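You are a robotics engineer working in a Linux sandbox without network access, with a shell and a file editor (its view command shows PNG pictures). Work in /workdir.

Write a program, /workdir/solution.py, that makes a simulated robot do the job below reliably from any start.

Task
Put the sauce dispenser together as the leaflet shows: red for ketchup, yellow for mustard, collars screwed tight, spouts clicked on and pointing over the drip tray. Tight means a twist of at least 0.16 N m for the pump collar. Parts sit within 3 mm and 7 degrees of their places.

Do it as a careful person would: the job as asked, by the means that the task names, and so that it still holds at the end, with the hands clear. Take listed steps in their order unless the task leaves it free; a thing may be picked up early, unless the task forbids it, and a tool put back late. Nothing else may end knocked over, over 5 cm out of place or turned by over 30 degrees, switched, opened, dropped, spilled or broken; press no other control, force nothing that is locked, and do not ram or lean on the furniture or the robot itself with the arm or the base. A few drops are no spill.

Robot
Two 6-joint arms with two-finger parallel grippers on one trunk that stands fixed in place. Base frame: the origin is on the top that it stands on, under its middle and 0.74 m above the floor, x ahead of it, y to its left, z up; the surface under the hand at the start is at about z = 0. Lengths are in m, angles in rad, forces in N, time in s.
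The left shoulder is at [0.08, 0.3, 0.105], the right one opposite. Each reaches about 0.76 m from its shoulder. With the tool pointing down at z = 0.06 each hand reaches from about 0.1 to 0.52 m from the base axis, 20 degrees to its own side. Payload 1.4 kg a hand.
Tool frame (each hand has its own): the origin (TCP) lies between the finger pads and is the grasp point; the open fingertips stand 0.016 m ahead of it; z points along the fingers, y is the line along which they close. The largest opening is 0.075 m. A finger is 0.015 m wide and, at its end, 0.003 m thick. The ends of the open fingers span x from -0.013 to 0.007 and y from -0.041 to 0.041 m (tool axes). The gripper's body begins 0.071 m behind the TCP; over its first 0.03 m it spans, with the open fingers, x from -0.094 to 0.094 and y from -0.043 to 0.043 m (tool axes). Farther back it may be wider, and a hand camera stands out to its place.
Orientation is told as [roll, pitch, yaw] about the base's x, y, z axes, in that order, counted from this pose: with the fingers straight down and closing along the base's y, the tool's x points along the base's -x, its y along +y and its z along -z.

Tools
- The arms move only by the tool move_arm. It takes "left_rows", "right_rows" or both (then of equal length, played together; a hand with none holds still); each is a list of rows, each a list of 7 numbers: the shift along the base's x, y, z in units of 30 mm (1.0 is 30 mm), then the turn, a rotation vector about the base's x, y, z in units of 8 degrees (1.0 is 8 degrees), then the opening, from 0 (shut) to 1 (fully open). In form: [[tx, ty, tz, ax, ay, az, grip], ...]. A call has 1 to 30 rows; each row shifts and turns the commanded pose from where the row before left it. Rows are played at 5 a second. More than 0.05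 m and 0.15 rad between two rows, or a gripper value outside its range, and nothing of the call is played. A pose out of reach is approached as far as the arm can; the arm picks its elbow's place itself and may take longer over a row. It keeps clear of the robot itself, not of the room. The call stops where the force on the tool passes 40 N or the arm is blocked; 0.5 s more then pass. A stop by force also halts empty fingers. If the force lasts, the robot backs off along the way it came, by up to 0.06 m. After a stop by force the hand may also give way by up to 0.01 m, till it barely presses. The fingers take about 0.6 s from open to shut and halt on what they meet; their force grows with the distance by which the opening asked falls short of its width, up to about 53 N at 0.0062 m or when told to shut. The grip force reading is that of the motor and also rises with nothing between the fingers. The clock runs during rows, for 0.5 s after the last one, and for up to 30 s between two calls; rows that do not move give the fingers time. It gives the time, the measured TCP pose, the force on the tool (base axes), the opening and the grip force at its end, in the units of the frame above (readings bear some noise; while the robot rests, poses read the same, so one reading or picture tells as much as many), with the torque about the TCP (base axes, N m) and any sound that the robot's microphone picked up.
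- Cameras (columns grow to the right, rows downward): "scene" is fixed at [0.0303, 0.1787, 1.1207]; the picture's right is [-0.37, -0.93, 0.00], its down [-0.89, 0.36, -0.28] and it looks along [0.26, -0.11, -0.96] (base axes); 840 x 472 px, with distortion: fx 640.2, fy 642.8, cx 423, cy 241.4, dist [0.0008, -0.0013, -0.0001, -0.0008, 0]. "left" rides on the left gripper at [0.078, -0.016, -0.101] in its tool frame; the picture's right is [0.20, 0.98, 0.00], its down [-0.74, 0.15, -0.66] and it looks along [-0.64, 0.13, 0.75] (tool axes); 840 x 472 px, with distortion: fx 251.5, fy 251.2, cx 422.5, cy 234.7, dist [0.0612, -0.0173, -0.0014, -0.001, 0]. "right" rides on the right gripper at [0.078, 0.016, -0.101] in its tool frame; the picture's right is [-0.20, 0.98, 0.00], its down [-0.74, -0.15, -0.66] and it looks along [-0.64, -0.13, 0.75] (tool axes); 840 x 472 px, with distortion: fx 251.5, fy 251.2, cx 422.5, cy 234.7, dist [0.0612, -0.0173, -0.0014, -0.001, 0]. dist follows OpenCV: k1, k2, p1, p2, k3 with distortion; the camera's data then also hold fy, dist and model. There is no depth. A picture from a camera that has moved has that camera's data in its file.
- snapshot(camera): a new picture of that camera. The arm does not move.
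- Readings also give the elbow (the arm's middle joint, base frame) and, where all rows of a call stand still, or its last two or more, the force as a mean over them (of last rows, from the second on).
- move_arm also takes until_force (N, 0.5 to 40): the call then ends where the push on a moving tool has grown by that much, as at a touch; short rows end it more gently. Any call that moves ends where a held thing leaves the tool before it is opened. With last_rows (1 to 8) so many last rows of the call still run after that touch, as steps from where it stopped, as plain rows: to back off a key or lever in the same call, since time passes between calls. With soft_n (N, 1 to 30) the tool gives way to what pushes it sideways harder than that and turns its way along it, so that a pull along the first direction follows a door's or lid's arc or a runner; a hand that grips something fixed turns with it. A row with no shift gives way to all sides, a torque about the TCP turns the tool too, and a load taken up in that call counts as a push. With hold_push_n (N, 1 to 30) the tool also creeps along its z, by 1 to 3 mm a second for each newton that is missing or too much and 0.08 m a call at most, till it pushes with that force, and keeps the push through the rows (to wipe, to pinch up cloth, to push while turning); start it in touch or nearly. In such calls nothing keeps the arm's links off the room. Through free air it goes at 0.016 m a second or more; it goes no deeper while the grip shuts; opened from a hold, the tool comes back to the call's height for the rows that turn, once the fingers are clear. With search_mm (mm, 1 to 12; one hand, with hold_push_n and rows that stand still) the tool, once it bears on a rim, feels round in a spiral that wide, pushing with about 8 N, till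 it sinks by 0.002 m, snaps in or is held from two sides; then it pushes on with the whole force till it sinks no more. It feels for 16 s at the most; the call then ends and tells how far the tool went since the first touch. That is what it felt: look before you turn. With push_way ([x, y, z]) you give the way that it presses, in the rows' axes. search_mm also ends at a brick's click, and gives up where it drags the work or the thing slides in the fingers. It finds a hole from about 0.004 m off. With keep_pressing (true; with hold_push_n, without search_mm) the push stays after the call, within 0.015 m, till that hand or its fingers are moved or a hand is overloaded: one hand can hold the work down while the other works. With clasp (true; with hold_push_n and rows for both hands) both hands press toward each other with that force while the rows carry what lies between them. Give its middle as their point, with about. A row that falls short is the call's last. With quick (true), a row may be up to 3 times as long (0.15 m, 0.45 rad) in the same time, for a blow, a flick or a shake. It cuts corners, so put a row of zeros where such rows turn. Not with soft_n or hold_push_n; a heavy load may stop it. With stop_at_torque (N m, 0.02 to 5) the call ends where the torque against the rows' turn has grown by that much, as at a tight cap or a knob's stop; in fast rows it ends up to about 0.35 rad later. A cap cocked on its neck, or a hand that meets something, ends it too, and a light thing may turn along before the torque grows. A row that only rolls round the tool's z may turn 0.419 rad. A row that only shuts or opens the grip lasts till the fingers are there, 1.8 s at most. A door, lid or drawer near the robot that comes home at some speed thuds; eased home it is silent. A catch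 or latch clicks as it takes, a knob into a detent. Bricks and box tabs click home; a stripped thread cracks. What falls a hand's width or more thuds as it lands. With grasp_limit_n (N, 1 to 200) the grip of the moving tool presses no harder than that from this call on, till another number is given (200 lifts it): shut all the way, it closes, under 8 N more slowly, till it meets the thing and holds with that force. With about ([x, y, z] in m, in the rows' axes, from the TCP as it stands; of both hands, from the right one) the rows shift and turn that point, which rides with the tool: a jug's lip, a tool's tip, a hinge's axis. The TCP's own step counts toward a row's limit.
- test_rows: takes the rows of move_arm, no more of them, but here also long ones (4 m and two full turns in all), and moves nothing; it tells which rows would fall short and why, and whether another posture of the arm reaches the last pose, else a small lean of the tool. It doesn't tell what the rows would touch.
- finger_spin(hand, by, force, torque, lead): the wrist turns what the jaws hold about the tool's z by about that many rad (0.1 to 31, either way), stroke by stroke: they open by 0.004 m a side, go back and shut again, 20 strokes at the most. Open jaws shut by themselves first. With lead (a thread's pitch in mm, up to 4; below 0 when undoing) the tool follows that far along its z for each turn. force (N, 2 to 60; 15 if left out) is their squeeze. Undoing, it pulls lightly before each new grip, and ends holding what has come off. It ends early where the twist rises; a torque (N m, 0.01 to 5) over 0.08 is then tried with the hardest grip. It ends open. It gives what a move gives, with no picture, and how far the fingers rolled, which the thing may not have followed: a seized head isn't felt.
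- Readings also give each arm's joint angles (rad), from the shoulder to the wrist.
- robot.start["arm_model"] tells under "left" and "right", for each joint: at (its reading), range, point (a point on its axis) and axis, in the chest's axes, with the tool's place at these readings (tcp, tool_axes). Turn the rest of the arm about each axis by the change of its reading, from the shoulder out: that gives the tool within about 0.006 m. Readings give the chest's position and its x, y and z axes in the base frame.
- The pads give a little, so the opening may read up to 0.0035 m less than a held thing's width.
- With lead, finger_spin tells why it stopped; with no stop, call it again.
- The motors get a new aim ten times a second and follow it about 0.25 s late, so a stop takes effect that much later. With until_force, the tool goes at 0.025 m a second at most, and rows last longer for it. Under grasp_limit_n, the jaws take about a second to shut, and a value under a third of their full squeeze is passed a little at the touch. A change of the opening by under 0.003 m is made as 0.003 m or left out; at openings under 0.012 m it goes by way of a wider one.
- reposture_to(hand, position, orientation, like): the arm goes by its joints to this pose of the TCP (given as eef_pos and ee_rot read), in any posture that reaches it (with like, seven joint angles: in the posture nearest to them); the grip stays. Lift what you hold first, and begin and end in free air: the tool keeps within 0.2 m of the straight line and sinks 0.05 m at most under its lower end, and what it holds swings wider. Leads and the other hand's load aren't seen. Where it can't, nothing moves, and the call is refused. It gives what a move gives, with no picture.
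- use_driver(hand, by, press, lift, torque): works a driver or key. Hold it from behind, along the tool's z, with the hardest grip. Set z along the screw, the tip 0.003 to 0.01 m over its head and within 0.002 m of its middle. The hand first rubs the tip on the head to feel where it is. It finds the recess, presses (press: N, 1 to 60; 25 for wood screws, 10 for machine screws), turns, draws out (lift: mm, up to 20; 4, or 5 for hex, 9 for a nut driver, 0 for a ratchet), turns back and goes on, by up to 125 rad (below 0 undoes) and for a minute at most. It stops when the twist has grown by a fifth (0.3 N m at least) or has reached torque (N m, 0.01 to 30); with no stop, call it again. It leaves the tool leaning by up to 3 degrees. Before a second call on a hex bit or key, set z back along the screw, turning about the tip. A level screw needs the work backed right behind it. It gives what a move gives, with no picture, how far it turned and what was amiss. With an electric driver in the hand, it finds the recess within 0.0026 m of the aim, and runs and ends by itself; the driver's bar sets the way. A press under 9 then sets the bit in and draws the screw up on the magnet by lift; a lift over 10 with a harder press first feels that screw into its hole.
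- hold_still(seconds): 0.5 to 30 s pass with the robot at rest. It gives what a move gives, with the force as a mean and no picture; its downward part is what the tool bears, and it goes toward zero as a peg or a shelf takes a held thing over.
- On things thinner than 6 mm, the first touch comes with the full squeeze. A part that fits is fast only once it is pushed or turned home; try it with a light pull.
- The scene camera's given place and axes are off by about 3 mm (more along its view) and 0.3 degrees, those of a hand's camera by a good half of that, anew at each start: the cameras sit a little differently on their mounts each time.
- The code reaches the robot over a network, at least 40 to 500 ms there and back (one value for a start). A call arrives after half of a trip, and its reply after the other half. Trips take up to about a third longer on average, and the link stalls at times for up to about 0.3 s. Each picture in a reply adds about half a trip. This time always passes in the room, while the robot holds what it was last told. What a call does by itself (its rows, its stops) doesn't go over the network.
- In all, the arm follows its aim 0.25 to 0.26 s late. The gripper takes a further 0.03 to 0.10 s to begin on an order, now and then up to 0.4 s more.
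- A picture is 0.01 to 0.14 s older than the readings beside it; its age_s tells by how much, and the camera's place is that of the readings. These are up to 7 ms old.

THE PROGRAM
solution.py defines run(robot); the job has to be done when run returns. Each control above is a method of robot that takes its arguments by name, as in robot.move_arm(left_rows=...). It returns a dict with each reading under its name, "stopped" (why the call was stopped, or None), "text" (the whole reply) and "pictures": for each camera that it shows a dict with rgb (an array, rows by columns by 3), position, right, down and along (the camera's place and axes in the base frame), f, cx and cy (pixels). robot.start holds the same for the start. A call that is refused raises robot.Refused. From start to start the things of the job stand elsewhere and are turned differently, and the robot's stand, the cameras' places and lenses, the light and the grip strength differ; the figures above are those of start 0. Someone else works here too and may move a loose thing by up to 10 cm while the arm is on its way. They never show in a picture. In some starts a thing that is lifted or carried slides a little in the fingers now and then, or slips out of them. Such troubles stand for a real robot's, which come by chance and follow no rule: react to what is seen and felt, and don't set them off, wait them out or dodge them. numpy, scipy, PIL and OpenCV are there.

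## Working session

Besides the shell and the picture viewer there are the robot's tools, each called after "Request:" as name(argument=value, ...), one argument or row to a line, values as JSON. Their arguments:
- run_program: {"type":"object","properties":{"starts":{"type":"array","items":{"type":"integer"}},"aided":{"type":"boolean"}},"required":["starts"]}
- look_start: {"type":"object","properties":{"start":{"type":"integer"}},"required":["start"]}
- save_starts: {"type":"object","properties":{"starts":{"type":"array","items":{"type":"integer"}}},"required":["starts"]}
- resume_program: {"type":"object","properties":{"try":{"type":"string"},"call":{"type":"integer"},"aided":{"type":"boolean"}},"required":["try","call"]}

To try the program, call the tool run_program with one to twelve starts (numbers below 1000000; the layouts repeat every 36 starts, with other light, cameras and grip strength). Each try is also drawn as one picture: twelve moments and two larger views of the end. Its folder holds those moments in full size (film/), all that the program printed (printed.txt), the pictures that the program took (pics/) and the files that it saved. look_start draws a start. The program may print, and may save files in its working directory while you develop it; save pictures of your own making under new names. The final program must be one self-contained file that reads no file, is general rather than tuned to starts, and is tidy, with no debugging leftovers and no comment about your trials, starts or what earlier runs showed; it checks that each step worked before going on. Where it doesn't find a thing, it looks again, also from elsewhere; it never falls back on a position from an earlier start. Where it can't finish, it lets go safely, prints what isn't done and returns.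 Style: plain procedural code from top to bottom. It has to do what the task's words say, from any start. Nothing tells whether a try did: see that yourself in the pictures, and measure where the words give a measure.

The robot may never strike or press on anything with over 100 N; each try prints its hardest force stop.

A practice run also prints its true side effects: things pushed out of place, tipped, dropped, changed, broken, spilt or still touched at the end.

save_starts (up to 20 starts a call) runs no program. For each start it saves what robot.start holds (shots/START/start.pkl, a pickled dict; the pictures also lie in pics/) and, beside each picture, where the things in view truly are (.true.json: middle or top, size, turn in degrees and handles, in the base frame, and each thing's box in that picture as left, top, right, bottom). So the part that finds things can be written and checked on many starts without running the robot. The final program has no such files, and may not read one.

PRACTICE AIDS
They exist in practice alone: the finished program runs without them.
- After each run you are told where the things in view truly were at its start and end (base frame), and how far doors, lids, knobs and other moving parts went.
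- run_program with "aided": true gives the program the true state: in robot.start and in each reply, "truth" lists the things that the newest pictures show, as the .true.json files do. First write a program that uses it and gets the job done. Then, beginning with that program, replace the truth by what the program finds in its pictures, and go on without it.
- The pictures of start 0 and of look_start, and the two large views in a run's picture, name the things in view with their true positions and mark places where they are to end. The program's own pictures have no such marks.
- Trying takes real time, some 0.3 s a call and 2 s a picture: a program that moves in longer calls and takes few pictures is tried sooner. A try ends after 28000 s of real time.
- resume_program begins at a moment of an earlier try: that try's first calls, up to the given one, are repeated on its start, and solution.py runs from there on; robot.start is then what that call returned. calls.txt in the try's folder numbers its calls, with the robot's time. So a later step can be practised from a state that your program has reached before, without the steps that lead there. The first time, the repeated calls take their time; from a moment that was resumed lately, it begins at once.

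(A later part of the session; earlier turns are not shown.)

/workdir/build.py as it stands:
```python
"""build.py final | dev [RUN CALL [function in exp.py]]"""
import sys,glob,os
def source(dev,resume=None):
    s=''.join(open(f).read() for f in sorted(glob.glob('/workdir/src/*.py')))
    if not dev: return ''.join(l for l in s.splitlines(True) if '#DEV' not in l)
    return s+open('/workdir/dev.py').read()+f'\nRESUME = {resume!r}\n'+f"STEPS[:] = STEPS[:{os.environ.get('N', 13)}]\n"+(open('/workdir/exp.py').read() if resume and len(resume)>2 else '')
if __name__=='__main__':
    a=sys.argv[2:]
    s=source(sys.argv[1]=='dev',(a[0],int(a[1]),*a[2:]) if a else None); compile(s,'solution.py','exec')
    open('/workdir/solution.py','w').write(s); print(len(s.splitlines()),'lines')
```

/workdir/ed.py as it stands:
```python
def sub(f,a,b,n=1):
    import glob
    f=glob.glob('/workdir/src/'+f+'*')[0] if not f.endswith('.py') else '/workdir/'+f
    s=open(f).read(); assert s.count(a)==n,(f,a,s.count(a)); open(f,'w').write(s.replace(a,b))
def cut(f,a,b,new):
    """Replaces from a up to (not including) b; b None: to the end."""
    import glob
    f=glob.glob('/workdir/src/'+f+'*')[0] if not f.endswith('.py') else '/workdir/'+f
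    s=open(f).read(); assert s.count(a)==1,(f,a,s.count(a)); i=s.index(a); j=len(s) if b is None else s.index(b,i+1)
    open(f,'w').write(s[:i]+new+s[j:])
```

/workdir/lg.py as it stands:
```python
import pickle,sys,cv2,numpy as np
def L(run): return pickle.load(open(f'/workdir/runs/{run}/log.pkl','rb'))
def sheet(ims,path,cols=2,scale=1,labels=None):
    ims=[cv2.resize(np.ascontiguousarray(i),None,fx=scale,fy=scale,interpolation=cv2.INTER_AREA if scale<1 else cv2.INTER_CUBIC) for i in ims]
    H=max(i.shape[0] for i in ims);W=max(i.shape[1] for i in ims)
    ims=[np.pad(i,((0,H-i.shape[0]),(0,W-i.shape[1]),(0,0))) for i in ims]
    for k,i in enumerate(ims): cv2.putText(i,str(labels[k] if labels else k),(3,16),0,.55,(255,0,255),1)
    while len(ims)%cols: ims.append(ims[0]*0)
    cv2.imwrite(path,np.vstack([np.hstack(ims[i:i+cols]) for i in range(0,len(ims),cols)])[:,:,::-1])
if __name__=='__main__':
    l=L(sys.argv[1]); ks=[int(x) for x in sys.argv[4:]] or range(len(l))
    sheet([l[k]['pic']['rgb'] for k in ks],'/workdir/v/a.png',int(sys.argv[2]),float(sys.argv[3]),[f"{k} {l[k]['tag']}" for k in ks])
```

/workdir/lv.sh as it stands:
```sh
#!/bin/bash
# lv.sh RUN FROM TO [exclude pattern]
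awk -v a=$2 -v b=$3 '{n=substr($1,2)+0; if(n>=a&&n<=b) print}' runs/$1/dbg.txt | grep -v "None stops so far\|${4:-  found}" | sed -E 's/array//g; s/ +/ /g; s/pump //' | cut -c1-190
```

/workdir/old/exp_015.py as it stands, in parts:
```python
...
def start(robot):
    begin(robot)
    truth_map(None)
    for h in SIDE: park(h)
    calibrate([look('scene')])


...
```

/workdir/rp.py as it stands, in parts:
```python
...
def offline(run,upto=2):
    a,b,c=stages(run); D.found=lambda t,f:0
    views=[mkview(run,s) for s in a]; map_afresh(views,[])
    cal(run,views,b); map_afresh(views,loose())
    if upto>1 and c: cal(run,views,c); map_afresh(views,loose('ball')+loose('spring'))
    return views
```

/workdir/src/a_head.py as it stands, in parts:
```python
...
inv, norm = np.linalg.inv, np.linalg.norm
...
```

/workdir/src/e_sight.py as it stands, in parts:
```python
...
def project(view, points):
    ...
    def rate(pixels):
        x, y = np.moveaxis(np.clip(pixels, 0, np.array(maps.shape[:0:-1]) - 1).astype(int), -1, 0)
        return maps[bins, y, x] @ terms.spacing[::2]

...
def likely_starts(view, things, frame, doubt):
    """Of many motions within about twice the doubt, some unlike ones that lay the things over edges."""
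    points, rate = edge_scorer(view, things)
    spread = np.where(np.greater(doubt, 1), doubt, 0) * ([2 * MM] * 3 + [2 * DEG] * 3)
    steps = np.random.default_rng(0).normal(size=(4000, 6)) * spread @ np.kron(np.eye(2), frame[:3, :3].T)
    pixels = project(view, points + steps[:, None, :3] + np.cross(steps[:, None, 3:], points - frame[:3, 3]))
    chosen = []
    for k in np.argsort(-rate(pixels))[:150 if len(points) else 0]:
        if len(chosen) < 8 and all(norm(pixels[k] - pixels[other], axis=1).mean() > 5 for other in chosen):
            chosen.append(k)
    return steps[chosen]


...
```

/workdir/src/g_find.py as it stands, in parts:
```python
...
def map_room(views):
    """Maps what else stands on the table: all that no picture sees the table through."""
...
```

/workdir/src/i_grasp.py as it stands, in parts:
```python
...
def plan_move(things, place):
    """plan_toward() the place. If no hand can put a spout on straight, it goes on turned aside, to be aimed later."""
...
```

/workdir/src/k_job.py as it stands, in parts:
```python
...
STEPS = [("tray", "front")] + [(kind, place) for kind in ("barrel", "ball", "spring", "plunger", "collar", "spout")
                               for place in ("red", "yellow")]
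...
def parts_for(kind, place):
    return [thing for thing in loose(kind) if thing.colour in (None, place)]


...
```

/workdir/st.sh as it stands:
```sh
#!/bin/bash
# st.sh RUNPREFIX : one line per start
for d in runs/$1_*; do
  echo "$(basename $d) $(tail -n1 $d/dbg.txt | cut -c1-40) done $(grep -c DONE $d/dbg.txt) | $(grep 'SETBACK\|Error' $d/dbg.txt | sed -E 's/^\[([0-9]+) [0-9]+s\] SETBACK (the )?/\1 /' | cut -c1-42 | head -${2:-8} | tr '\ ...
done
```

```bash
cd /workdir && cat show.py | head -60; grep -h "rss" runs/028_*/dbg.txt; cat > t.py <<'EOF'
from rp import *
import tracemalloc, resource, functools, sys
import show
g=show.__dict__
print('rss0', resource.getrusage(0).ru_maxrss//1000)
G=map_room.__globals__
peaks={}
def wrap(name):
    f=G[name]
    @functools.wraps(f)
    def w(*a,**k):
        cur=tracemalloc.get_traced_memory()[0]; tracemalloc.reset_peak()
        r=f(*a,**k)
        p=tracemalloc.get_traced_memory()[1]
        peaks[name]=max(peaks.get(name,(0,0)),((p-cur)//2**20,cur//2**20))
        return r
    G[name]=w
for n in ('likely_starts','map_room','strain','from_above','tones','guess_wrist','adjust_all','clear_room','mask_known'): wrap(n)
tracemalloc.start()
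views=offline('028_start7')
print(len(views), peaks, tracemalloc.get_traced_memory()[0]//2**20)
for kind,place in STEPS[::2]:
    plan_move(parts_for(kind,place),place)
print(peaks, 'rss', resource.getrusage(0).ru_maxrss//1000)
EOF
time python3 t.py 2>&1 | tail -8
```

```text
"""show.py RUN [-s scale] [-c cols] [-z x0,y0,x1,y1] [-r] idx...   (no idx: list)"""
import sys,pickle,glob,argparse
import build
from lg import sheet
exec(compile(build.source(True),'sol','exec'))
def logof(run): return pickle.load(open(f'/workdir/runs/{run}/log.pkl','rb'))
import functools,os
@functools.lru_cache(None)
def files_of(run):
    fs=sorted((f for f in glob.glob(f'/workdir/runs/{run}/pics/*.png') if int(os.path.basename(f).split('_')[0])>0),key=lambda f:int(os.path.basename(f).split('_')[0]))
    ns=[p['rgb'] for c in logof(run)['calls'][1:] if isinstance(c[2],dict) for p in (c[2].get('pictures') or {}).values()]
    return dict(zip(ns[::-1],fs[::-1]))
def rgb_of(run,n,cam): return cv2.imread(files_of(run)[n] if n else f'/workdir/runs/{run}/pics/000_{cam}.png')[:,:,::-1].copy()
class RS:
    def __init__(s,start): s.start=start
def restore(run,lg,m):
    begin(RS(lg.get('first') or lg['calls'][0][2]))
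    S.missing=[]; D.truth=m['truth']
    S.things,S.q,S.opening,S.calibration=m['things'],dict(m['q']),m['opening'],m['calibration']
    vars(S).update(m.get('extra',{}))
    S.dispenser=next((t for t in S.things if t.kind=='dispenser'),None)
    rgb=rgb_of(run,m['n'],m['camera'])
    v=SimpleNamespace(camera=m['camera'],T=m['T'],f=m['f'],centre=m['centre'],dist=m['dist'],rgb=rgb,tones=None,n=m['n'],image=cv2.GaussianBlur(rgb.astype(np.float32),(0,0),.6))
    v.q=S.q.get(m['camera']); v.robot=np.unpackbits(m['robot']).reshape(rgb.shape[:2])>0 if 'robot' in m else robot_mask(v)
    return v
def overlay(v,sc=1,robot=True,dots=True,gain=1.0):
    im=cv2.resize(np.clip(v.rgb*gain,0,255).astype(np.uint8),None,fx=sc,fy=sc,interpolation=cv2.INTER_CUBIC)
    if robot:
        cs,_=cv2.findContours(cv2.resize(v.robot.astype(np.uint8),None,fx=sc,fy=sc,interpolation=0),cv2.RETR_LIST,cv2.CHAIN_APPROX_NONE); cv2.drawContours(im,cs,-1,(255,0,255),1)
    for t in S.things if dots else []:
        e=edge_terms(v,t,t.T[:3,3],2)
        if e:
            for u in e.pixels: cv2.circle(im,tuple(np.round((u+.5)*sc-.5).astype(int)),0 if sc<2.5 else 1,(0,255,0) if t.state!='held' else (0,255,255),-1)
    return im
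def crop(run,n,kind,size=520,gain=1.3,dots=True,k=1.1,v=None,t=None):
    if v is None:
        lg=logof(run); m=[m for m in lg['views'] if m['n']==n][-1]; v=restore(run,lg,m)
    if t is None: t=min((t for t in S.things if t.kind==kind),key=lambda t:norm(middle_of(t)-apply(v.T,np.array([0,0,.13]))))
    p=middle_of(t); d=(p-v.T[:3,3])@v.T[:3,2]; u=project(v,p); sc=size/2/(RADIUS[t.kind]/d*v.f[0]*k)
    im=cv2.warpAffine(np.clip(v.rgb*float(gain),0,255).astype(np.uint8),np.array([[sc,0,size/2-sc*u[0]],[0,sc,size/2-sc*u[1]]]),(size,size),flags=cv2.INTER_CUBIC)
    for t in S.things if dots else []:
        e=edge_terms(v,t,t.T[:3,3],2)
        for w in e.pixels if e else []: cv2.circle(im,tuple(np.round((w-u)*sc+size/2).astype(int)),1,(0,255,0),-1)
    return im
if __name__=='__main__':
    ap=argparse.ArgumentParser();ap.add_argument('run');ap.add_argument('idx',nargs='*',type=int);ap.add_argument('-s',type=float,default=1);ap.add_argument('-c',type=int,default=2)
    ap.add_argument('-z');ap.add_argument('-r',action='store_true');ap.add_argument('-p',action='store_true');ap.add_argument('-g',type=float,default=1.0);a=ap.parse_args()
    lg=logof(a.run)
    if not a.idx: print(' '.join(f"{m['n']}:{m['tag']}" for m in lg['views'])); sys.exit()
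    ims=[];labels=[]
    for n in a.idx:
        m=[m for m in lg['views'] if m['n']==n][-1]
        im=overlay(restore(a.run,lg,m),a.s,a.r,not a.p,a.g)
        if a.z: x0,y0,x1,y1=[int(int(x)*a.s) for x in a.z.split(',')]; im=im[y0:y1,x0:x1]
        ims.append(im);labels.append(f"{n} {m['tag']}")
    sheet(ims,'/workdir/v/a.png',a.c,1,labels)
[578 1057s] cpu 110 rss 480
[986 1848s] cpu 139 rss 463
[920 1616s] cpu 136 rss 420
[1463 2295s] cpu 170 rss 445
[1175 1942s] cpu 130 rss 462
[881 1597s] cpu 139 rss 479
[1052 2192s] cpu 142 rss 449
[869 1543s] cpu 126 rss 512
[865 1580s] cpu 136 rss 491
[1011 2063s] cpu 159 rss 449
[1243 2171s] cpu 219 rss 402
[14 19s]     refit dispenser [0.47 0.52 0.7  0.8  0.5  0.49]
[14 19s] MAP [('plunger', array([10.7,  4.9, -0. ])), ('spout', array([ 9.1,  3.1, -0. , -0.2])), ('rest', array([-40.2,   5.3,  -0. , -89.6])), ('collar', array([10.3,  4.8, -0. ])), ('barrel', array([11.2,  5.1, -0.5])), ('barrel', array([ 40.4, -11.5,  -0.5])), ('ball', array([ 92. , -92. ,  -0.5]))] missing ['spout']
cal [0.71 0.71 0.72 0.79 0.84 0.71 0.   0.71 0.63]
[34 55s] MAP [] missing []
cal [0.82 0.81 0.85 0.74 0.85 0.85 0.   0.78 0.81 0.85 0.8  0.82 0.84 0.8  0.8  0.78 0.78 0.78 0.78]
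[69 137s] MAP [] missing []
19 {'tones': (33, 240), 'mask_known': (78, 168), 'from_above': (18, 243), 'likely_starts': (143, 42), 'clear_room': (27, 218), 'map_room': (74, 218)} 217
{'tones': (33, 240), 'mask_known': (78, 168), 'from_above': (18, 243), 'likely_starts': (143, 42), 'clear_room': (27, 218), 'map_room': (74, 218), 'strain': (53, 218)} rss 540
real	2m21.536s
user	2m24.448s
sys	0m0.697s
```

```bash
cd /workdir && cp -r src old/src_029 && cat > e.py <<'EOF'
from ed import *
sub('e','''    pixels = project(view, points + steps[:, None, :3] + np.cross(steps[:, None, 3:], points - frame[:3, 3]))
    chosen = []
    for k in np.argsort(-rate(pixels))[:150 if len(points) else 0]:
        if len(chosen) < 8 and all(norm(pixels[k] - pixels[other], axis=1).mean() > 5 for other in chosen):
            chosen.append(k)
    return steps[chosen]
''','''
    def pixels_after(steps):
        return project(view, points + steps[:, None, :3] + np.cross(steps[:, None, 3:], points - frame[:3, 3]))

    merits = np.concatenate([rate(pixels_after(some)) for some in np.split(steps, 20)])
    steps = steps[np.argsort(-merits)[:150 if len(points) else 0]]
    pixels, chosen = pixels_after(steps), []
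    for k in range(len(steps)):
        if len(chosen) < 8 and all(norm(pixels[k] - pixels[other], axis=1).mean() > 5 for other in chosen):
            chosen.append(k)
    return steps[chosen]
''')
EOF
python3 e.py && python3 build.py dev && cat > t.py <<'EOF'
from rp import *
views=offline('028_start7',1)
import resource; print(resource.getrusage(0).ru_maxrss//1000)
EOF
time python3 t.py 2>&1 | tail -4
```

```text
2541 lines
[14 19s] MAP [('plunger', array([10.7,  4.9, -0. ])), ('spout', array([ 9.1,  3.1, -0. , -0.2])), ('rest', array([-40.2,   5.3,  -0. , -89.6])), ('collar', array([10.3,  4.8, -0. ])), ('barrel', array([11.2,  5.1, -0.5])), ('barrel', array([ 40.4, -11.5,  -0.5])), ('ball', array([ 92. , -92. ,  -0.5]))] missing ['spout']
cal [0.71 0.71 0.72 0.79 0.84 0.71 0.   0.71 0.63]
[34 55s] MAP [] missing []
351
real	0m35.727s
user	0m37.638s
sys	0m0.481s
```

Request:
run_program(
  starts=[20,23,34,35,47,49,50,51,53],
  aided=true,
)

```text
start 20: the program ran to its end; ended at 1536 s after 824 calls; force stops 0; side effects: none; picture: runs/029_start20/film.png
truly, at the start (base frame, m): sauce dispenser middle [0.375, 0.164, 0.052], turned -89.0 degrees; drip tray middle [0.206, 0.326, 0.011], turned -63.0 degrees; pump barrel middle [0.277, 0.545, 0.049], turned -167.0 degrees; valve ball middle [0.486, -0.112, 0.024], turned 86.0 degrees; pump spring middle [0.303, 0.349, 0.02], turned -92.0 degrees; pump plunger middle [0.552, -0.067, 0.04], turned 111.0 degrees; pump barrel middle [0.47, -0.244, 0.049], turned -100.0 degrees; valve ball middle [0.543, -0.257, 0.01], turned 0.0 degrees; pump spring middle [0.577, 0.104, 0.02], turned 88.0 degrees; pump plunger middle [0.506, 0.255, 0.04], turned 19.0 degrees; pump collar middle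 [0.53, 0.176, 0.02], turned -54.0 degrees; pump spout middle [0.206, 0.136, 0.015], turned -63.0 degrees; pump collar middle [0.284, -0.176, 0.02], turned 177.0 degrees; pump spout middle [0.217, -0.032, 0.015], turned -4.0 degrees; ball rest middle [0.453, -0.081, 0.007], turned -69.0 degrees; leaflet middle [0.721, 0.143, 0.133], turned -89.0 degrees
truly, at the end (base frame, m): sauce dispenser middle [0.369, 0.16, 0.052], turned -87.0 degrees; drip tray middle [0.316, 0.159, 0.015], turned 93.0 degrees; pump barrel middle [0.398, 0.222, 0.078], turned 133.0 degrees; valve ball middle [0.523, -0.128, 0.01], turned 55.0 degrees; pump spring middle [0.303, 0.349, 0.02], turned -92.0 degrees; pump plunger middle [0.552, -0.067, 0.04], turned 111.0 degrees; pump barrel middle [0.403, 0.103, 0.078], turned -55.0 degrees; pump spring middle [0.577, 0.104, 0.02], turned 88.0 degrees; pump plunger middle [0.506, 0.255, 0.04], turned 19.0 degrees; pump collar middle [0.53, 0.176, 0.02], turned -54.0 degrees; pump spout middle [0.206, 0.136, 0.015], turned -63.0 degrees; pump collar middle [0.284, -0.176, 0.02], turned 177.0 degrees; pump spout middle [0.217, -0.032, 0.015], turned -4.0 degrees
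Setback: the fingers missed the ball
Setback: the ball didn't drop into the barrel
Setback: no hand can reach the ball
Setback: no hand can reach the ball
Setback: no hand can reach the ball
Setback: no hand can reach the ball
Setback: no hand can reach the ball
Setback: no hand can reach the ball
Not done: ball (red), ball (yellow), spring (red), spring (yellow), plunger (red), plunger (yellow), collar (red), collar (yellow), spout (red), spout (yellow)

start 23: the program ran to its end; ended at 1764 s after 1080 calls; force stops 0; side effects: none; picture: runs/029_start23/film.png
truly, at the start (base frame, m): sauce dispenser middle [0.278, -0.028, 0.052], turned 169.0 degrees; drip tray middle [0.532, 0.303, 0.011], turned -105.0 degrees; pump barrel middle [0.488, -0.039, 0.049], turned 77.0 degrees; valve ball middle [0.576, -0.289, 0.01], turned -35.0 degrees; pump spring middle [0.121, 0.174, 0.02], turned -154.0 degrees; pump plunger middle [0.377, -0.327, 0.04], turned 56.0 degrees; pump barrel middle [0.25, -0.183, 0.049], turned 18.0 degrees; valve ball middle [0.48, -0.431, 0.01], turned 176.0 degrees; pump spring middle [0.57, -0.382, 0.02], turned 3.0 degrees; pump plunger middle [0.545, -0.132, 0.04], turned 55.0 degrees; pump collar middle [0.413, 0.35, 0.02], turned -1.0 degrees; pump spout middle [0.406, 0.25, 0.015], turned 154.0 degrees; pump collar middle [0.357, -0.41, 0.02], turned 15.0 degrees; pump spout middle [0.196, -0.263, 0.015], turned -109.0 degrees; ball rest middle [0.48, -0.36, 0.007], turned -90.0 degrees; leaflet middle [0.7, -0.033, 0.133], turned -91.0 degrees
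truly, at the end (base frame, m): sauce dispenser middle [0.278, -0.026, 0.052], turned 170.0 degrees; drip tray middle [0.285, 0.026, 0.015], turned 170.0 degrees; pump plunger middle [0.331, -0.068, 0.135], turned 103.0 degrees; pump plunger middle [0.213, -0.046, 0.135], turned 89.0 degrees; pump collar middle [0.213, -0.047, 0.112], turned -61.0 degrees; pump spout middle [0.338, -0.033, 0.178], turned 170.0 degrees; pump collar middle [0.331, -0.068, 0.112], turned 73.0 degrees; pump spout middle [0.219, -0.012, 0.178], turned 170.0 degrees; ball rest middle [0.48, -0.36, 0.007], turned -90.0 degrees
Setback: the tray is no longer where it was
Setback: the tray won't go into its recess
The dispenser is put together.

start 34: the program ran to its end; ended at 1457 s after 936 calls; force stops 0; side effects: none; picture: runs/029_start34/film.png
truly, at the start (base frame, m): sauce dispenser middle [0.256, 0.42, 0.052], turned -91.0 degrees; drip tray middle [0.38, 0.706, 0.011], turned 29.0 degrees; pump barrel middle [0.21, 0.739, 0.049], turned 154.0 degrees; valve ball middle [0.135, 0.165, 0.01], turned 154.0 degrees; pump spring middle [0.107, 0.459, 0.02], turned 108.0 degrees; pump plunger middle [0.349, -0.001, 0.04], turned 2.0 degrees; pump barrel middle [0.398, 0.344, 0.049], turned 49.0 degrees; valve ball middle [0.253, 0.115, 0.01], turned 60.0 degrees; pump spring middle [0.194, 0.204, 0.02], turned -116.0 degrees; pump plunger middle [0.212, 0.586, 0.04], turned 87.0 degrees; pump collar middle [0.405, 0.474, 0.02], turned 155.0 degrees; pump spout middle [0.183, 0.657, 0.015], turned 95.0 degrees; pump collar middle [0.34, 0.224, 0.02], turned -175.0 degrees; pump spout middle [0.111, 0.053, 0.015], turned -45.0 degrees; leaflet middle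 [0.571, 0.34, 0.133], turned -89.0 degrees; ball rest middle [0.38, 0.09, 0.007], turned -90.0 degrees
truly, at the end (base frame, m): sauce dispenser middle [0.256, 0.42, 0.052], turned -91.0 degrees; drip tray middle [0.203, 0.42, 0.015], turned 89.0 degrees; pump plunger middle [0.288, 0.479, 0.135], turned 78.0 degrees; pump plunger middle [0.286, 0.359, 0.135], turned 33.0 degrees; pump collar middle [0.286, 0.359, 0.112], turned 152.0 degrees; pump spout middle [0.253, 0.479, 0.178], turned -91.0 degrees; pump collar middle [0.289, 0.479, 0.112], turned -152.0 degrees; pump spout middle [0.251, 0.36, 0.178], turned -91.0 degrees; leaflet middle [0.571, 0.34, 0.133], turned -89.0 degrees
The dispenser is put together.

start 35: the program ran to its end; ended at 1315 s after 928 calls; force stops 0; side effects: none; picture: runs/029_start35/film.png
truly, at the start (base frame, m): sauce dispenser middle [0.374, 0.132, 0.052], turned -50.0 degrees; drip tray middle [0.553, 0.165, 0.011], turned -91.0 degrees; pump barrel middle [0.292, 0.515, 0.049], turned -45.0 degrees; valve ball middle [0.479, -0.2, 0.024], turned -3.0 degrees; pump spring middle [0.196, 0.205, 0.02], turned -134.0 degrees; pump plunger middle [0.206, -0.103, 0.04], turned -172.0 degrees; pump barrel middle [0.402, -0.089, 0.049], turned -76.0 degrees; valve ball middle [0.531, -0.137, 0.01], turned -78.0 degrees; pump spring middle [0.545, -0.032, 0.02], turned 166.0 degrees; pump plunger middle [0.612, 0.44, 0.04], turned 168.0 degrees; pump collar middle [0.414, 0.477, 0.02], turned -91.0 degrees; pump spout middle [0.385, 0.354, 0.015], turned -18.0 degrees; pump collar middle [0.443, -0.283, 0.02], turned -60.0 degrees; pump spout middle [0.304, -0.183, 0.015], turned -105.0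 degrees; ball rest middle [0.471, -0.157, 0.007], turned -89.0 degrees; leaflet middle [0.71, 0.104, 0.133], turned -94.0 degrees
truly, at the end (base frame, m): sauce dispenser middle [0.373, 0.132, 0.052], turned -51.0 degrees; drip tray middle [0.331, 0.1, 0.015], turned -51.0 degrees; pump plunger middle [0.359, 0.199, 0.135], turned -119.0 degrees; pump plunger middle [0.436, 0.106, 0.135], turned 128.0 degrees; pump collar middle [0.36, 0.199, 0.112], turned -140.0 degrees; pump spout middle [0.331, 0.175, 0.177], turned -49.0 degrees; pump collar middle [0.436, 0.106, 0.112], turned -21.0 degrees; pump spout middle [0.409, 0.083, 0.178], turned -49.0 degrees
The dispenser is put together.

start 47: the program ran to its end; ended at 1239 s after 844 calls; force stops 0; side effects: none; picture: runs/029_start47/film.png
truly, at the start (base frame, m): sauce dispenser middle [0.236, 0.123, 0.052], turned -77.0 degrees; drip tray middle [0.461, 0.403, 0.011], turned -44.0 degrees; pump barrel middle [0.376, 0.561, 0.049], turned 171.0 degrees; valve ball middle [0.365, -0.091, 0.01], turned 157.0 degrees; pump spring middle [0.433, 0.096, 0.02], turned -88.0 degrees; pump plunger middle [0.38, 0.004, 0.04], turned -81.0 degrees; pump barrel middle [0.422, 0.248, 0.049], turned -114.0 degrees; valve ball middle [0.525, -0.123, 0.01], turned -25.0 degrees; pump spring middle [0.461, 0.014, 0.02], turned -135.0 degrees; pump plunger middle [0.547, 0.242, 0.04], turned 130.0 degrees; pump collar middle [0.21, 0.348, 0.02], turned 76.0 degrees; pump spout middle [0.507, 0.113, 0.015], turned 18.0 degrees; pump collar middle [0.528, -0.275, 0.02], turned 18.0 degrees; pump spout middle [0.328, -0.169, 0.015], turned -94.0 degrees; ball rest middle [0.48,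 -0.16, 0.007], turned -90.0 degrees; leaflet middle [0.71, 0.168, 0.133], turned -87.0 degrees
truly, at the end (base frame, m): sauce dispenser middle [0.236, 0.123, 0.052], turned -77.0 degrees; drip tray middle [0.184, 0.113, 0.015], turned -78.0 degrees; pump plunger middle [0.253, 0.189, 0.135], turned -98.0 degrees; pump plunger middle [0.279, 0.071, 0.135], turned 79.0 degrees; pump collar middle [0.254, 0.189, 0.112], turned -13.0 degrees; pump spout middle [0.217, 0.182, 0.177], turned -77.0 degrees; pump collar middle [0.28, 0.072, 0.112], turned 79.0 degrees; pump spout middle [0.244, 0.064, 0.178], turned -78.0 degrees
The dispenser is put together.

start 49: the program ran to its end; ended at 1660 s after 1056 calls; force stops 0; side effects: none; picture: runs/029_start49/film.png
truly, at the start (base frame, m): sauce dispenser middle [0.368, 0.162, 0.052], turned 102.0 degrees; drip tray middle [0.562, 0.437, 0.011], turned -156.0 degrees; pump barrel middle [0.545, 0.025, 0.049], turned -135.0 degrees; valve ball middle [0.367, -0.109, 0.01], turned 134.0 degrees; pump spring middle [0.548, 0.324, 0.02], turned 75.0 degrees; pump plunger middle [0.525, -0.063, 0.04], turned -55.0 degrees; pump barrel middle [0.249, -0.248, 0.049], turned -73.0 degrees; valve ball middle [0.524, -0.235, 0.01], turned 123.0 degrees; pump spring middle [0.421, -0.003, 0.02], turned 25.0 degrees; pump plunger middle [0.388, 0.346, 0.04], turned 179.0 degrees; pump collar middle [0.325, 0.482, 0.02], turned -41.0 degrees; pump spout middle [0.243, 0.375, 0.015], turned 55.0 degrees; pump collar middle [0.403, -0.253, 0.02], turned -118.0 degrees; pump spout middle [0.277, -0.052, 0.015], turned -114.0 degrees; ball rest middle [0.48, -0.16, 0.007], turned -90.0 degrees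; leaflet middle [0.698, 0.142, 0.133], turned -90.0 degrees
truly, at the end (base frame, m): sauce dispenser middle [0.368, 0.162, 0.052], turned 102.0 degrees; drip tray middle [0.425, 0.18, 0.022], turned 101.0 degrees; pump plunger middle [0.351, 0.097, 0.135], turned -23.0 degrees; pump plunger middle [0.324, 0.214, 0.135], turned 153.0 degrees; pump collar middle [0.35, 0.097, 0.112], turned -82.0 degrees; pump spout middle [0.387, 0.106, 0.177], turned 102.0 degrees; pump collar middle [0.325, 0.214, 0.112], turned -56.0 degrees; pump spout middle [0.359, 0.22, 0.178], turned 101.0 degrees
Setback: the collar is no longer where it was
The dispenser is put together.

start 50: the program ran to its end; ended at 1084 s after 643 calls; force stops 0; side effects: none; picture: runs/029_start50/film.png
truly, at the start (base frame, m): sauce dispenser middle [0.359, 0.03, 0.052], turned -90.0 degrees; drip tray middle [0.54, 0.182, 0.011], turned -84.0 degrees; pump barrel middle [0.489, 0.003, 0.049], turned 81.0 degrees; valve ball middle [0.571, -0.119, 0.01], turned 106.0 degrees; pump spring middle [0.47, 0.196, 0.02], turned -125.0 degrees; pump plunger middle [0.233, -0.052, 0.04], turned -12.0 degrees; pump barrel middle [0.333, -0.186, 0.049], turned -49.0 degrees; valve ball middle [0.367, -0.121, 0.01], turned -34.0 degrees; pump spring middle [0.635, -0.26, 0.02], turned -66.0 degrees; pump plunger middle [0.408, 0.351, 0.04], turned -32.0 degrees; pump collar middle [0.35, 0.252, 0.02], turned 117.0 degrees; pump spout middle [0.597, 0.473, 0.015], turned 124.0 degrees; pump collar middle [0.399, -0.304, 0.02], turned -170.0 degrees; pump spout middle [0.195, 0.052, 0.015], turned 158.0 degrees; ball rest middle [0.48, -0.26, 0.007], turned -90.0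 degrees; leaflet middle [0.714, 0.054, 0.133], turned -91.0 degrees
truly, at the end (base frame, m): sauce dispenser middle [0.358, 0.03, 0.052], turned -90.0 degrees; drip tray middle [0.306, 0.032, 0.015], turned -90.0 degrees; pump barrel middle [0.389, -0.029, 0.078], turned 95.0 degrees; pump plunger middle [0.39, 0.09, 0.135], turned 16.0 degrees; pump plunger middle [0.389, -0.03, 0.135], turned -86.0 degrees; pump collar middle [0.39, 0.09, 0.112], turned 84.0 degrees; pump spout middle [0.597, 0.473, 0.015], turned 124.0 degrees; pump collar middle [0.455, -0.383, 0.02], turned -156.0 degrees; pump spout middle [0.195, 0.052, 0.015], turned 158.0 degrees
Setback: the collar slipped out of the fingers
Setback: no hand can reach the collar
Setback: no hand can reach the collar
Setback: no hand can reach the collar
Setback: no hand can reach the collar
Setback: no hand can reach the collar
Setback: no hand can reach the collar
Setback: no hand can reach the collar
Not done: collar (yellow), spout (red), spout (yellow)

start 51: the program ran to its end; ended at 1242 s after 815 calls; force stops 0; side effects: none; picture: runs/029_start51/film.png
truly, at the start (base frame, m): sauce dispenser middle [0.299, -0.12, 0.052], turned 84.0 degrees; drip tray middle [0.521, 0.118, 0.011], turned -88.0 degrees; pump barrel middle [0.461, -0.159, 0.049], turned -178.0 degrees; valve ball middle [0.404, -0.492, 0.01], turned 168.0 degrees; pump spring middle [0.163, -0.085, 0.02], turned -27.0 degrees; pump barrel middle [0.509, -0.295, 0.049], turned 75.0 degrees; valve ball middle [0.304, -0.31, 0.01], turned 109.0 degrees; pump spring middle [0.544, -0.173, 0.02], turned -124.0 degrees; pump plunger middle [0.475, -0.055, 0.04], turned 39.0 degrees; pump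 collar middle [0.361, 0.16, 0.02], turned -154.0 degrees; pump spout middle [0.112, 0.125, 0.015], turned -121.0 degrees; pump collar middle [0.394, -0.318, 0.02], turned -142.0 degrees; pump spout middle [0.579, -0.459, 0.015], turned 64.0 degrees; ball rest middle [0.48, -0.46, 0.007], turned -90.0 degrees; leaflet middle [0.715, -0.133, 0.133], turned -94.0 degrees; utensil crock middle [0.74, 0.43, 0.085], turned -94.0 degrees
truly, at the end (base frame, m): sauce dispenser middle [0.299, -0.12, 0.052], turned 84.0 degrees; drip tray middle [0.351, -0.125, 0.015], turned -97.0 degrees; pump plunger middle [0.261, -0.176, 0.135], turned -179.0 degrees; pump plunger middle [0.274, -0.057, 0.135], turned 55.0 degrees; pump collar middle [0.274, -0.057, 0.112], turned 175.0 degrees; pump spout middle [0.296, -0.18, 0.178], turned 84.0 degrees; pump collar middle [0.261, -0.176, 0.112], turned -119.0 degrees; pump spout middle [0.309, -0.06, 0.178], turned 85.0 degrees; ball rest middle [0.48, -0.46, 0.007], turned -90.0 degrees
The dispenser is put together.

start 53: the program ran to its end; ended at 1634 s after 1203 calls; force stops 0; side effects: none; picture: runs/029_start53/film.png
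truly, at the start (base frame, m): sauce dispenser middle [0.359, 0.03, 0.052], turned -90.0 degrees; drip tray middle [0.541, 0.234, 0.011], turned -76.0 degrees; valve ball middle [0.353, -0.146, 0.01], turned 11.0 degrees; pump spring middle [0.196, 0.329, 0.02], turned 39.0 degrees; pump plunger middle [0.553, -0.039, 0.04], turned 7.0 degrees; pump barrel middle [0.212, -0.075, 0.049], turned -37.0 degrees; valve ball middle [0.559, 0.049, 0.01], turned 53.0 degrees; pump spring middle [0.481, 0.028, 0.02], turned 9.0 degrees; pump plunger middle [0.402, 0.36, 0.04], turned -97.0 degrees; pump collar middle [0.323, 0.321, 0.02], turned -65.0 degrees; pump spout middle [0.233, 0.203, 0.015], turned -100.0 degrees; pump collar middle [0.179, -0.167, 0.02], turned 4.0 degrees; pump spout middle [0.538, -0.128, 0.015], turned 37.0 degrees; ball rest middle [0.48, -0.26, 0.007], turned -90.0 degrees; leaflet middle [0.709, 0.084, 0.133], turned -92.0 degrees
truly, at the end (base frame, m): sauce dispenser middle [0.357, 0.031, 0.052], turned -91.0 degrees; drip tray middle [0.304, 0.03, 0.015], turned -91.0 degrees; pump barrel middle [0.388, -0.029, 0.078], turned -63.0 degrees; pump spring middle [0.389, 0.091, 0.075], turned 70.0 degrees; pump plunger middle [0.553, -0.039, 0.04], turned 7.0 degrees; pump barrel middle [0.389, 0.091, 0.078], turned 0.0 degrees; pump spring middle [0.467, -0.036, 0.02], turned 4.0 degrees; pump plunger middle [0.402, 0.36, 0.04], turned -97.0 degrees; pump collar middle [0.323, 0.321, 0.02], turned -65.0 degrees; pump spout middle [0.234, 0.208, 0.015], turned -78.0 degrees; pump collar middle [0.179, -0.167, 0.02], turned 4.0 degrees; pump spout middle [0.538, -0.128, 0.015], turned 37.0 degrees
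Setback: the tray isn't in its place
Setback: the tray isn't in its place
Setback: the tray won't go into its recess
Setback: the tray isn't in its place
Setback: the tray won't go into its recess
Setback: the tray is no longer where it was
Setback: the spring is no longer where it was
Setback: no hand can reach the spring
Setback: no hand can reach the spring
Setback: no hand can reach the spring
Setback: no hand can reach the spring
Setback: no hand can reach the spring
Setback: no hand can reach the spring
Setback: no hand can reach the spring
Not done: spring (yellow), plunger (red), plunger (yellow), collar (red), collar (yellow), spout (red), spout (yellow)
```

```bash
cd /workdir && ./st.sh 029 && for r in 20 50 53; do echo == $r; grep -n "SETBACK\|PICK\|found\|lost" runs/029_start$r/dbg.txt | awk -F'[][ ]' '$2>75' | sed -E 's/array//g; s/ +/ /g' | cut -c1-170 | tail -22; done
```

```text
029_start20 [824 1536s] cpu 195 rss 439 done 3 | 218 fingers missed the ball;333 ball didn't drop into the barrel;416 no hand can reach the ball;496 no hand can reach the ball;578 no hand can reach the ball;660 no hand can reach the ball;742 no hand can reach the ball;822 no hand can reach the ball;
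029_start23 [1080 1762s] cpu 89 rss 452 done 13 | 75 tray is no longer where it was;221 tray won't go into its recess;
029_start34 [936 1457s] cpu 95 rss 418 done 13 | 
029_start35 [928 1314s] cpu 94 rss 453 done 13 | 
029_start47 [844 1239s] cpu 88 rss 437 done 13 | 
029_start49 [1056 1660s] cpu 108 rss 449 done 13 | 422 collar is no longer where it was;
029_start50 [643 1084s] cpu 93 rss 455 done 10 | 591 collar slipped out of the fingers;635 no hand can reach the collar;636 no hand can reach the collar;637 no hand can reach the collar;638 no hand can reach the collar;639 no hand can reach the collar;640 no hand can reach the collar;641 no hand can reach the collar;
029_start51 [815 1242s] cpu 82 rss 447 done 13 | 
029_start53 [1203 1634s] cpu 114 rss 454 done 6 | 190 tray isn't in its place;394 tray isn't in its place;553 tray won't go into its recess;626 tray isn't in its place;819 tray won't go into its recess;860 tray is no longer where it was;1174 spring is no longer where it was;1195 no hand can reach the spring;
== 20
64:[124 230s] PICK barrel left 1.08 tilt 21 21 at [0.277 0.546] to [0.405 0.224 0.031] 
75:[156 276s] PICK barrel right 1.71 tilt 42 42 at [ 0.469 -0.244] to [0.406 0.104 0.031] 
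88:[201 331s] PICK ball left 2.2 tilt 36 21 at [ 0.484 -0.112] to [0.405 0.224 0.129] 
92:[218 360s] SETBACK the fingers missed the ball
93:[299 515s] PICK ball right 2.33 tilt 21 51 at [ 0.542 -0.257] to [0.405 0.224 0.129] 
103:[333 568s] SETBACK the ball didn't drop into the barrel
104:[416 728s] SETBACK no hand can reach the ball
105:[496 885s] SETBACK no hand can reach the ball
106:[578 1045s] SETBACK no hand can reach the ball
107:[660 1205s] SETBACK no hand can reach the ball
108:[742 1366s] SETBACK no hand can reach the ball
109:[822 1526s] SETBACK no hand can reach the ball
== 50
73:[154 280s] PICK barrel right 1.45 tilt 36 36 at [ 0.333 -0.187] to [0.391 0.089 0.031] 
84:[200 347s] PICK barrel right 1.57 tilt 27 27 at [0.489 0.001] to [ 0.391 -0.031 0.031] 
96:[236 395s] PICK ball right 1.94 tilt 12 30 at [ 0.367 -0.122] to [0.391 0.089 0.129] 
105:[263 437s] PICK ball right 2.04 tilt 45 24 at [ 0.571 -0.12 ] to [ 0.391 -0.031 0.128] 
114:[289 474s] PICK spring left 1.55 tilt 21 21 at [0.472 0.195] to [0.391 0.089 0.108] 
125:[320 519s] PICK spring right 1.68 tilt 30 30 at [ 0.634 -0.262] to [ 0.391 -0.031 0.108] 
137:[357 572s] PICK plunger left 1.15 tilt 24 24 at [ 0.234 -0.052] to [0.391 0.089 0.097] 
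148:[389 621s] PICK plunger left 1.26 tilt 30 30 at [0.41 0.35] to [ 0.391 -0.031 0.097] 
159:[425 671s] PICK collar left 1.17 tilt 24 24 at [0.352 0.252] to [0.391 0.089 0.102] 
207:[575 964s] PICK collar right 1.25 tilt 27 27 at [ 0.398 -0.305] to [ 0.391 -0.031 0.102] 
213:[591 992s] SETBACK the collar slipped out of the fingers
214:[635 1070s] found collar None [0.97] [ 0.442 -0.387] err [ 7.1 -4. 8.9]
215:[635 1070s] SETBACK no hand can reach the collar
216:[636 1070s] SETBACK no hand can reach the collar
217:[637 1070s] SETBACK no hand can reach the collar
218:[638 1070s] SETBACK no hand can reach the collar
219:[639 1070s] SETBACK no hand can reach the collar
220:[640 1070s] SETBACK no hand can reach the collar
221:[641 1070s] SETBACK no hand can reach the collar
== 53
311:[819 1105s] SETBACK the tray won't go into its recess
316:[836 1134s] lost spout red 0.06 1.0 [0.268 0.198]
317:[854 1161s] found spout red [1.46 1.19 1.17 1.17] [0.268 0.217] err [ 0.6 1.7 -0. -0. ]
318:[854 1161s] PICK tray right 2.87 tilt 9 9 at [ 0.362 -0.403] to [0.307 0.03 0.005] 
320:[860 1173s] SETBACK the tray is no longer where it was
321:[882 1203s] found tray None [1.6] [ 0.433 -0.402] err [-0. -1.1 1.2 0.1]
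322:[882 1203s] PICK tray right 4.07 tilt 33 33 at [ 0.433 -0.402] to [0.307 0.03 0.005] 
344:[941 1284s] PICK barrel left 1.26 tilt 27 27 at [ 0.212 -0.074] to [0.39 0.091 0.031] 
355:[978 1338s] PICK barrel left 1.62 tilt 33 33 at [0.557 0.475] to [ 0.39 -0.029 0.031] 
367:[1016 1388s] PICK ball right 1.83 tilt 30 33 at [ 0.353 -0.146] to [0.39 0.091 0.129] 
378:[1054 1442s] PICK ball left 3.14 tilt 42 27 at [0.56 0.05] to [ 0.39 -0.029 0.128] 
388:[1087 1492s] PICK spring left 1.79 tilt 21 21 at [0.196 0.33 ] to [0.39 0.091 0.108] 
402:[1171 1581s] PICK spring left 4.51 tilt 33 33 at [0.481 0.029] to [ 0.39 -0.029 0.108] 
404:[1174 1586s] SETBACK the spring is no longer where it was
405:[1195 1618s] found spring None [1.17 1.05 1.04] [ 0.466 -0.036] err [-1. 0. 0.]
406:[1195 1618s] SETBACK no hand can reach the spring
407:[1196 1618s] SETBACK no hand can reach the spring
408:[1197 1618s] SETBACK no hand can reach the spring
409:[1198 1618s] SETBACK no hand can reach the spring
410:[1199 1618s] SETBACK no hand can reach the spring
411:[1200 1618s] SETBACK no hand can reach the spring
412:[1201 1618s] SETBACK no hand can reach the spring
```

```bash
cd /workdir && grep -n "PICK tray" runs/029_start49/dbg.txt | head; ./lv.sh 029_start49 70 160 "  found\|MAP\|calibration" | head -60; grep "seated\|DONE" runs/029_start49/dbg.txt | head -3
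```

```text
48:[73 147s] PICK tray left 2.39 tilt 15 15 at [0.564 0.436] to [0.421 0.172 0.005] 
[72 147s] {'left': (([ 0.01, -0.44, -0.24, -1.23, 0.31, -0.21]), ([-3.3, -2.9, -1.5, 0. , 0.8, -0.2])), 'right': (([-0.19, -0.09, 0.09, 3.73, 0.64, 2.84]), ([16.3, -0.2, -2.4, 0.5, 0.5, -1.4
[73 147s] PICK tray left 2.39 tilt 15 15 at [0.564 0.436] to [0.421 0.172 0.005] 
[77 167s] loose tray 0.68 0.74 [-0.435 0.475 0. ] err [ 1.3 -0.5 1.3 -0.2]
[80 170s] loose tray 0.67 0.68 [-0.531 1.221 0. ] err [ 0.8 0.7 1.3 -0.1]
[82 173s] miss [-0.471 0.369 -0.962]
[85 176s] lifted 2.0 held 0.25 0.83 [ 0.586 0.36 -1.51 1.745 -0.291 0.414] err [ 2.6 -0.2 -0.6 0.1]
[88 186s] slid? 0.71 0.82 [ 0.396 -0.717 0.374 -1.638 -0.59 0.268]
[96 193s] lined 2 3 0.7 bear 0.66 [-0.247 -2.146 0.519 0. 0.065 -0.317] held 0.77 0.79 [-0.078 -0.001 -0.111 -0.111 0.026 0.129] rel (([-0.7, -2.6, -0.4]), 3)
[102 198s] touch [46.0, 42.2, 42.2, 42.0] [-6.4 5.3 12.9] (([-0.2, -1.2, -0.2]), 3) ('drip tray', [0.426, 0.169, 0.026], 102.0, 3, [0.011, 0.042])
[104 201s] slid [-7. 6. 19.9] 0 [-6.5 5.9 16.1] [ 0.3 -0.1 0.2] [1.9, -0.2, -0.2]
[106 206s] slid [-7. -4. 19.9] 1 [-6.6 -4. 21.3] [11.5 3.6 -0.4] [-1.7, -0.6, -0.4]
[108 210s] slid [-7. -4. 4.9] 1 [-7. -3.6 7. ] [11.6 3.7 -0.3] [-0.3, 0.3, -1.0]
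[110 213s] slid [-7. 9. 7.5] 1 [-7.3 8.9 9.2] [11.7 3.7 -0.4] [0.6, 0.1, -0.6]
[112 217s] slid [9. 9. 7.5] 1 [8. 6.7 5.3] [12.5 3.7 -0.2] [-0.5, -1.0, -0.6]
[114 221s] slid [ 8. 10. 7.] 0.5 [8. 6.6 6. ] [ 7.1 2.3 -0.2] [0.7, -0.9, 0.0]
[116 225s] slid [7. 9. 6.] 0 [4.3 8.8 7.8] [ 0.2 1.2 -0.6] [0.0, -0.1, 0.8]
[120 228s] touch [38.7, 37.8] [4.4 7.7 7. ] (([-0.7, -0.9, -1.5]), 2) ('drip tray', [0.425, 0.18, 0.023], 101.0, 2, [0.011, 0.035])
[123 231s] seated 0.62 [ 1.744 0.375 -0.247 0.093 0.294 0.132] bear 0.69 [ 0.168 -2.229 0.094 -0.167 -0.138 -0.166] ('drip tray', [0.425, 0.18, 0.022], 101.0, 0, [0.011, 0.033])
[123 231s] DONE tray front
[124 231s] PICK barrel right 1.52 tilt 30 30 at [ 0.252 -0.25 ] to [0.352 0.096 0.031] 
[129 243s] loose barrel 0.61 0.7 [-2.994 -1.266 0. ] err [-0.3 -2.8 -0.5]
[132 246s] loose barrel 0.66 0.59 [-0.616 -0.549 0. ] err [-1. -3.4 -0.5]
[133 248s] miss [ 0.272 -1.222 0.982]
[136 250s] lifted 34.8 held 0.63 0.84 [-0.744 -0.542 0.793 0.561 -0.03 -0.008] err [-0.7 -2.5 0.8]
[139 259s] high bear 0.80 [ 0.395 1.439 2.07 0.233 -0.056 -0.096] held 0.86 0.86 [ 0.009 -0.355 0.262 0.15 0.042 -0.004] rel (([ 0.1, -0.5, 0.2]), 2) aim [0. 0. 0.]
[151 270s] slid? 0.77 0.87 [-0.363 -1.494 0.349 -0.71 0.236 -0.003]
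[123 231s]   seated 0.62 [ 1.744  0.375 -0.247  0.093  0.294  0.132] bear 0.69 [ 0.168 -2.229  0.094 -0.167 -0.138 -0.166] ('drip tray', [0.425, 0.18, 0.022], 101.0, 0, [0.011, 0.033])
[123 231s] DONE tray front
[173 293s]   seated 0.76 [-0.18   0.094  0.204  0.099 -0.014  0.   ] bear 0.78 [-1.274 -0.015  0.064  0.276 -0.042 -0.125] ('pump barrel', [0.349, 0.096, 0.078], -1.0, 0, [0.029, 0.126])
```

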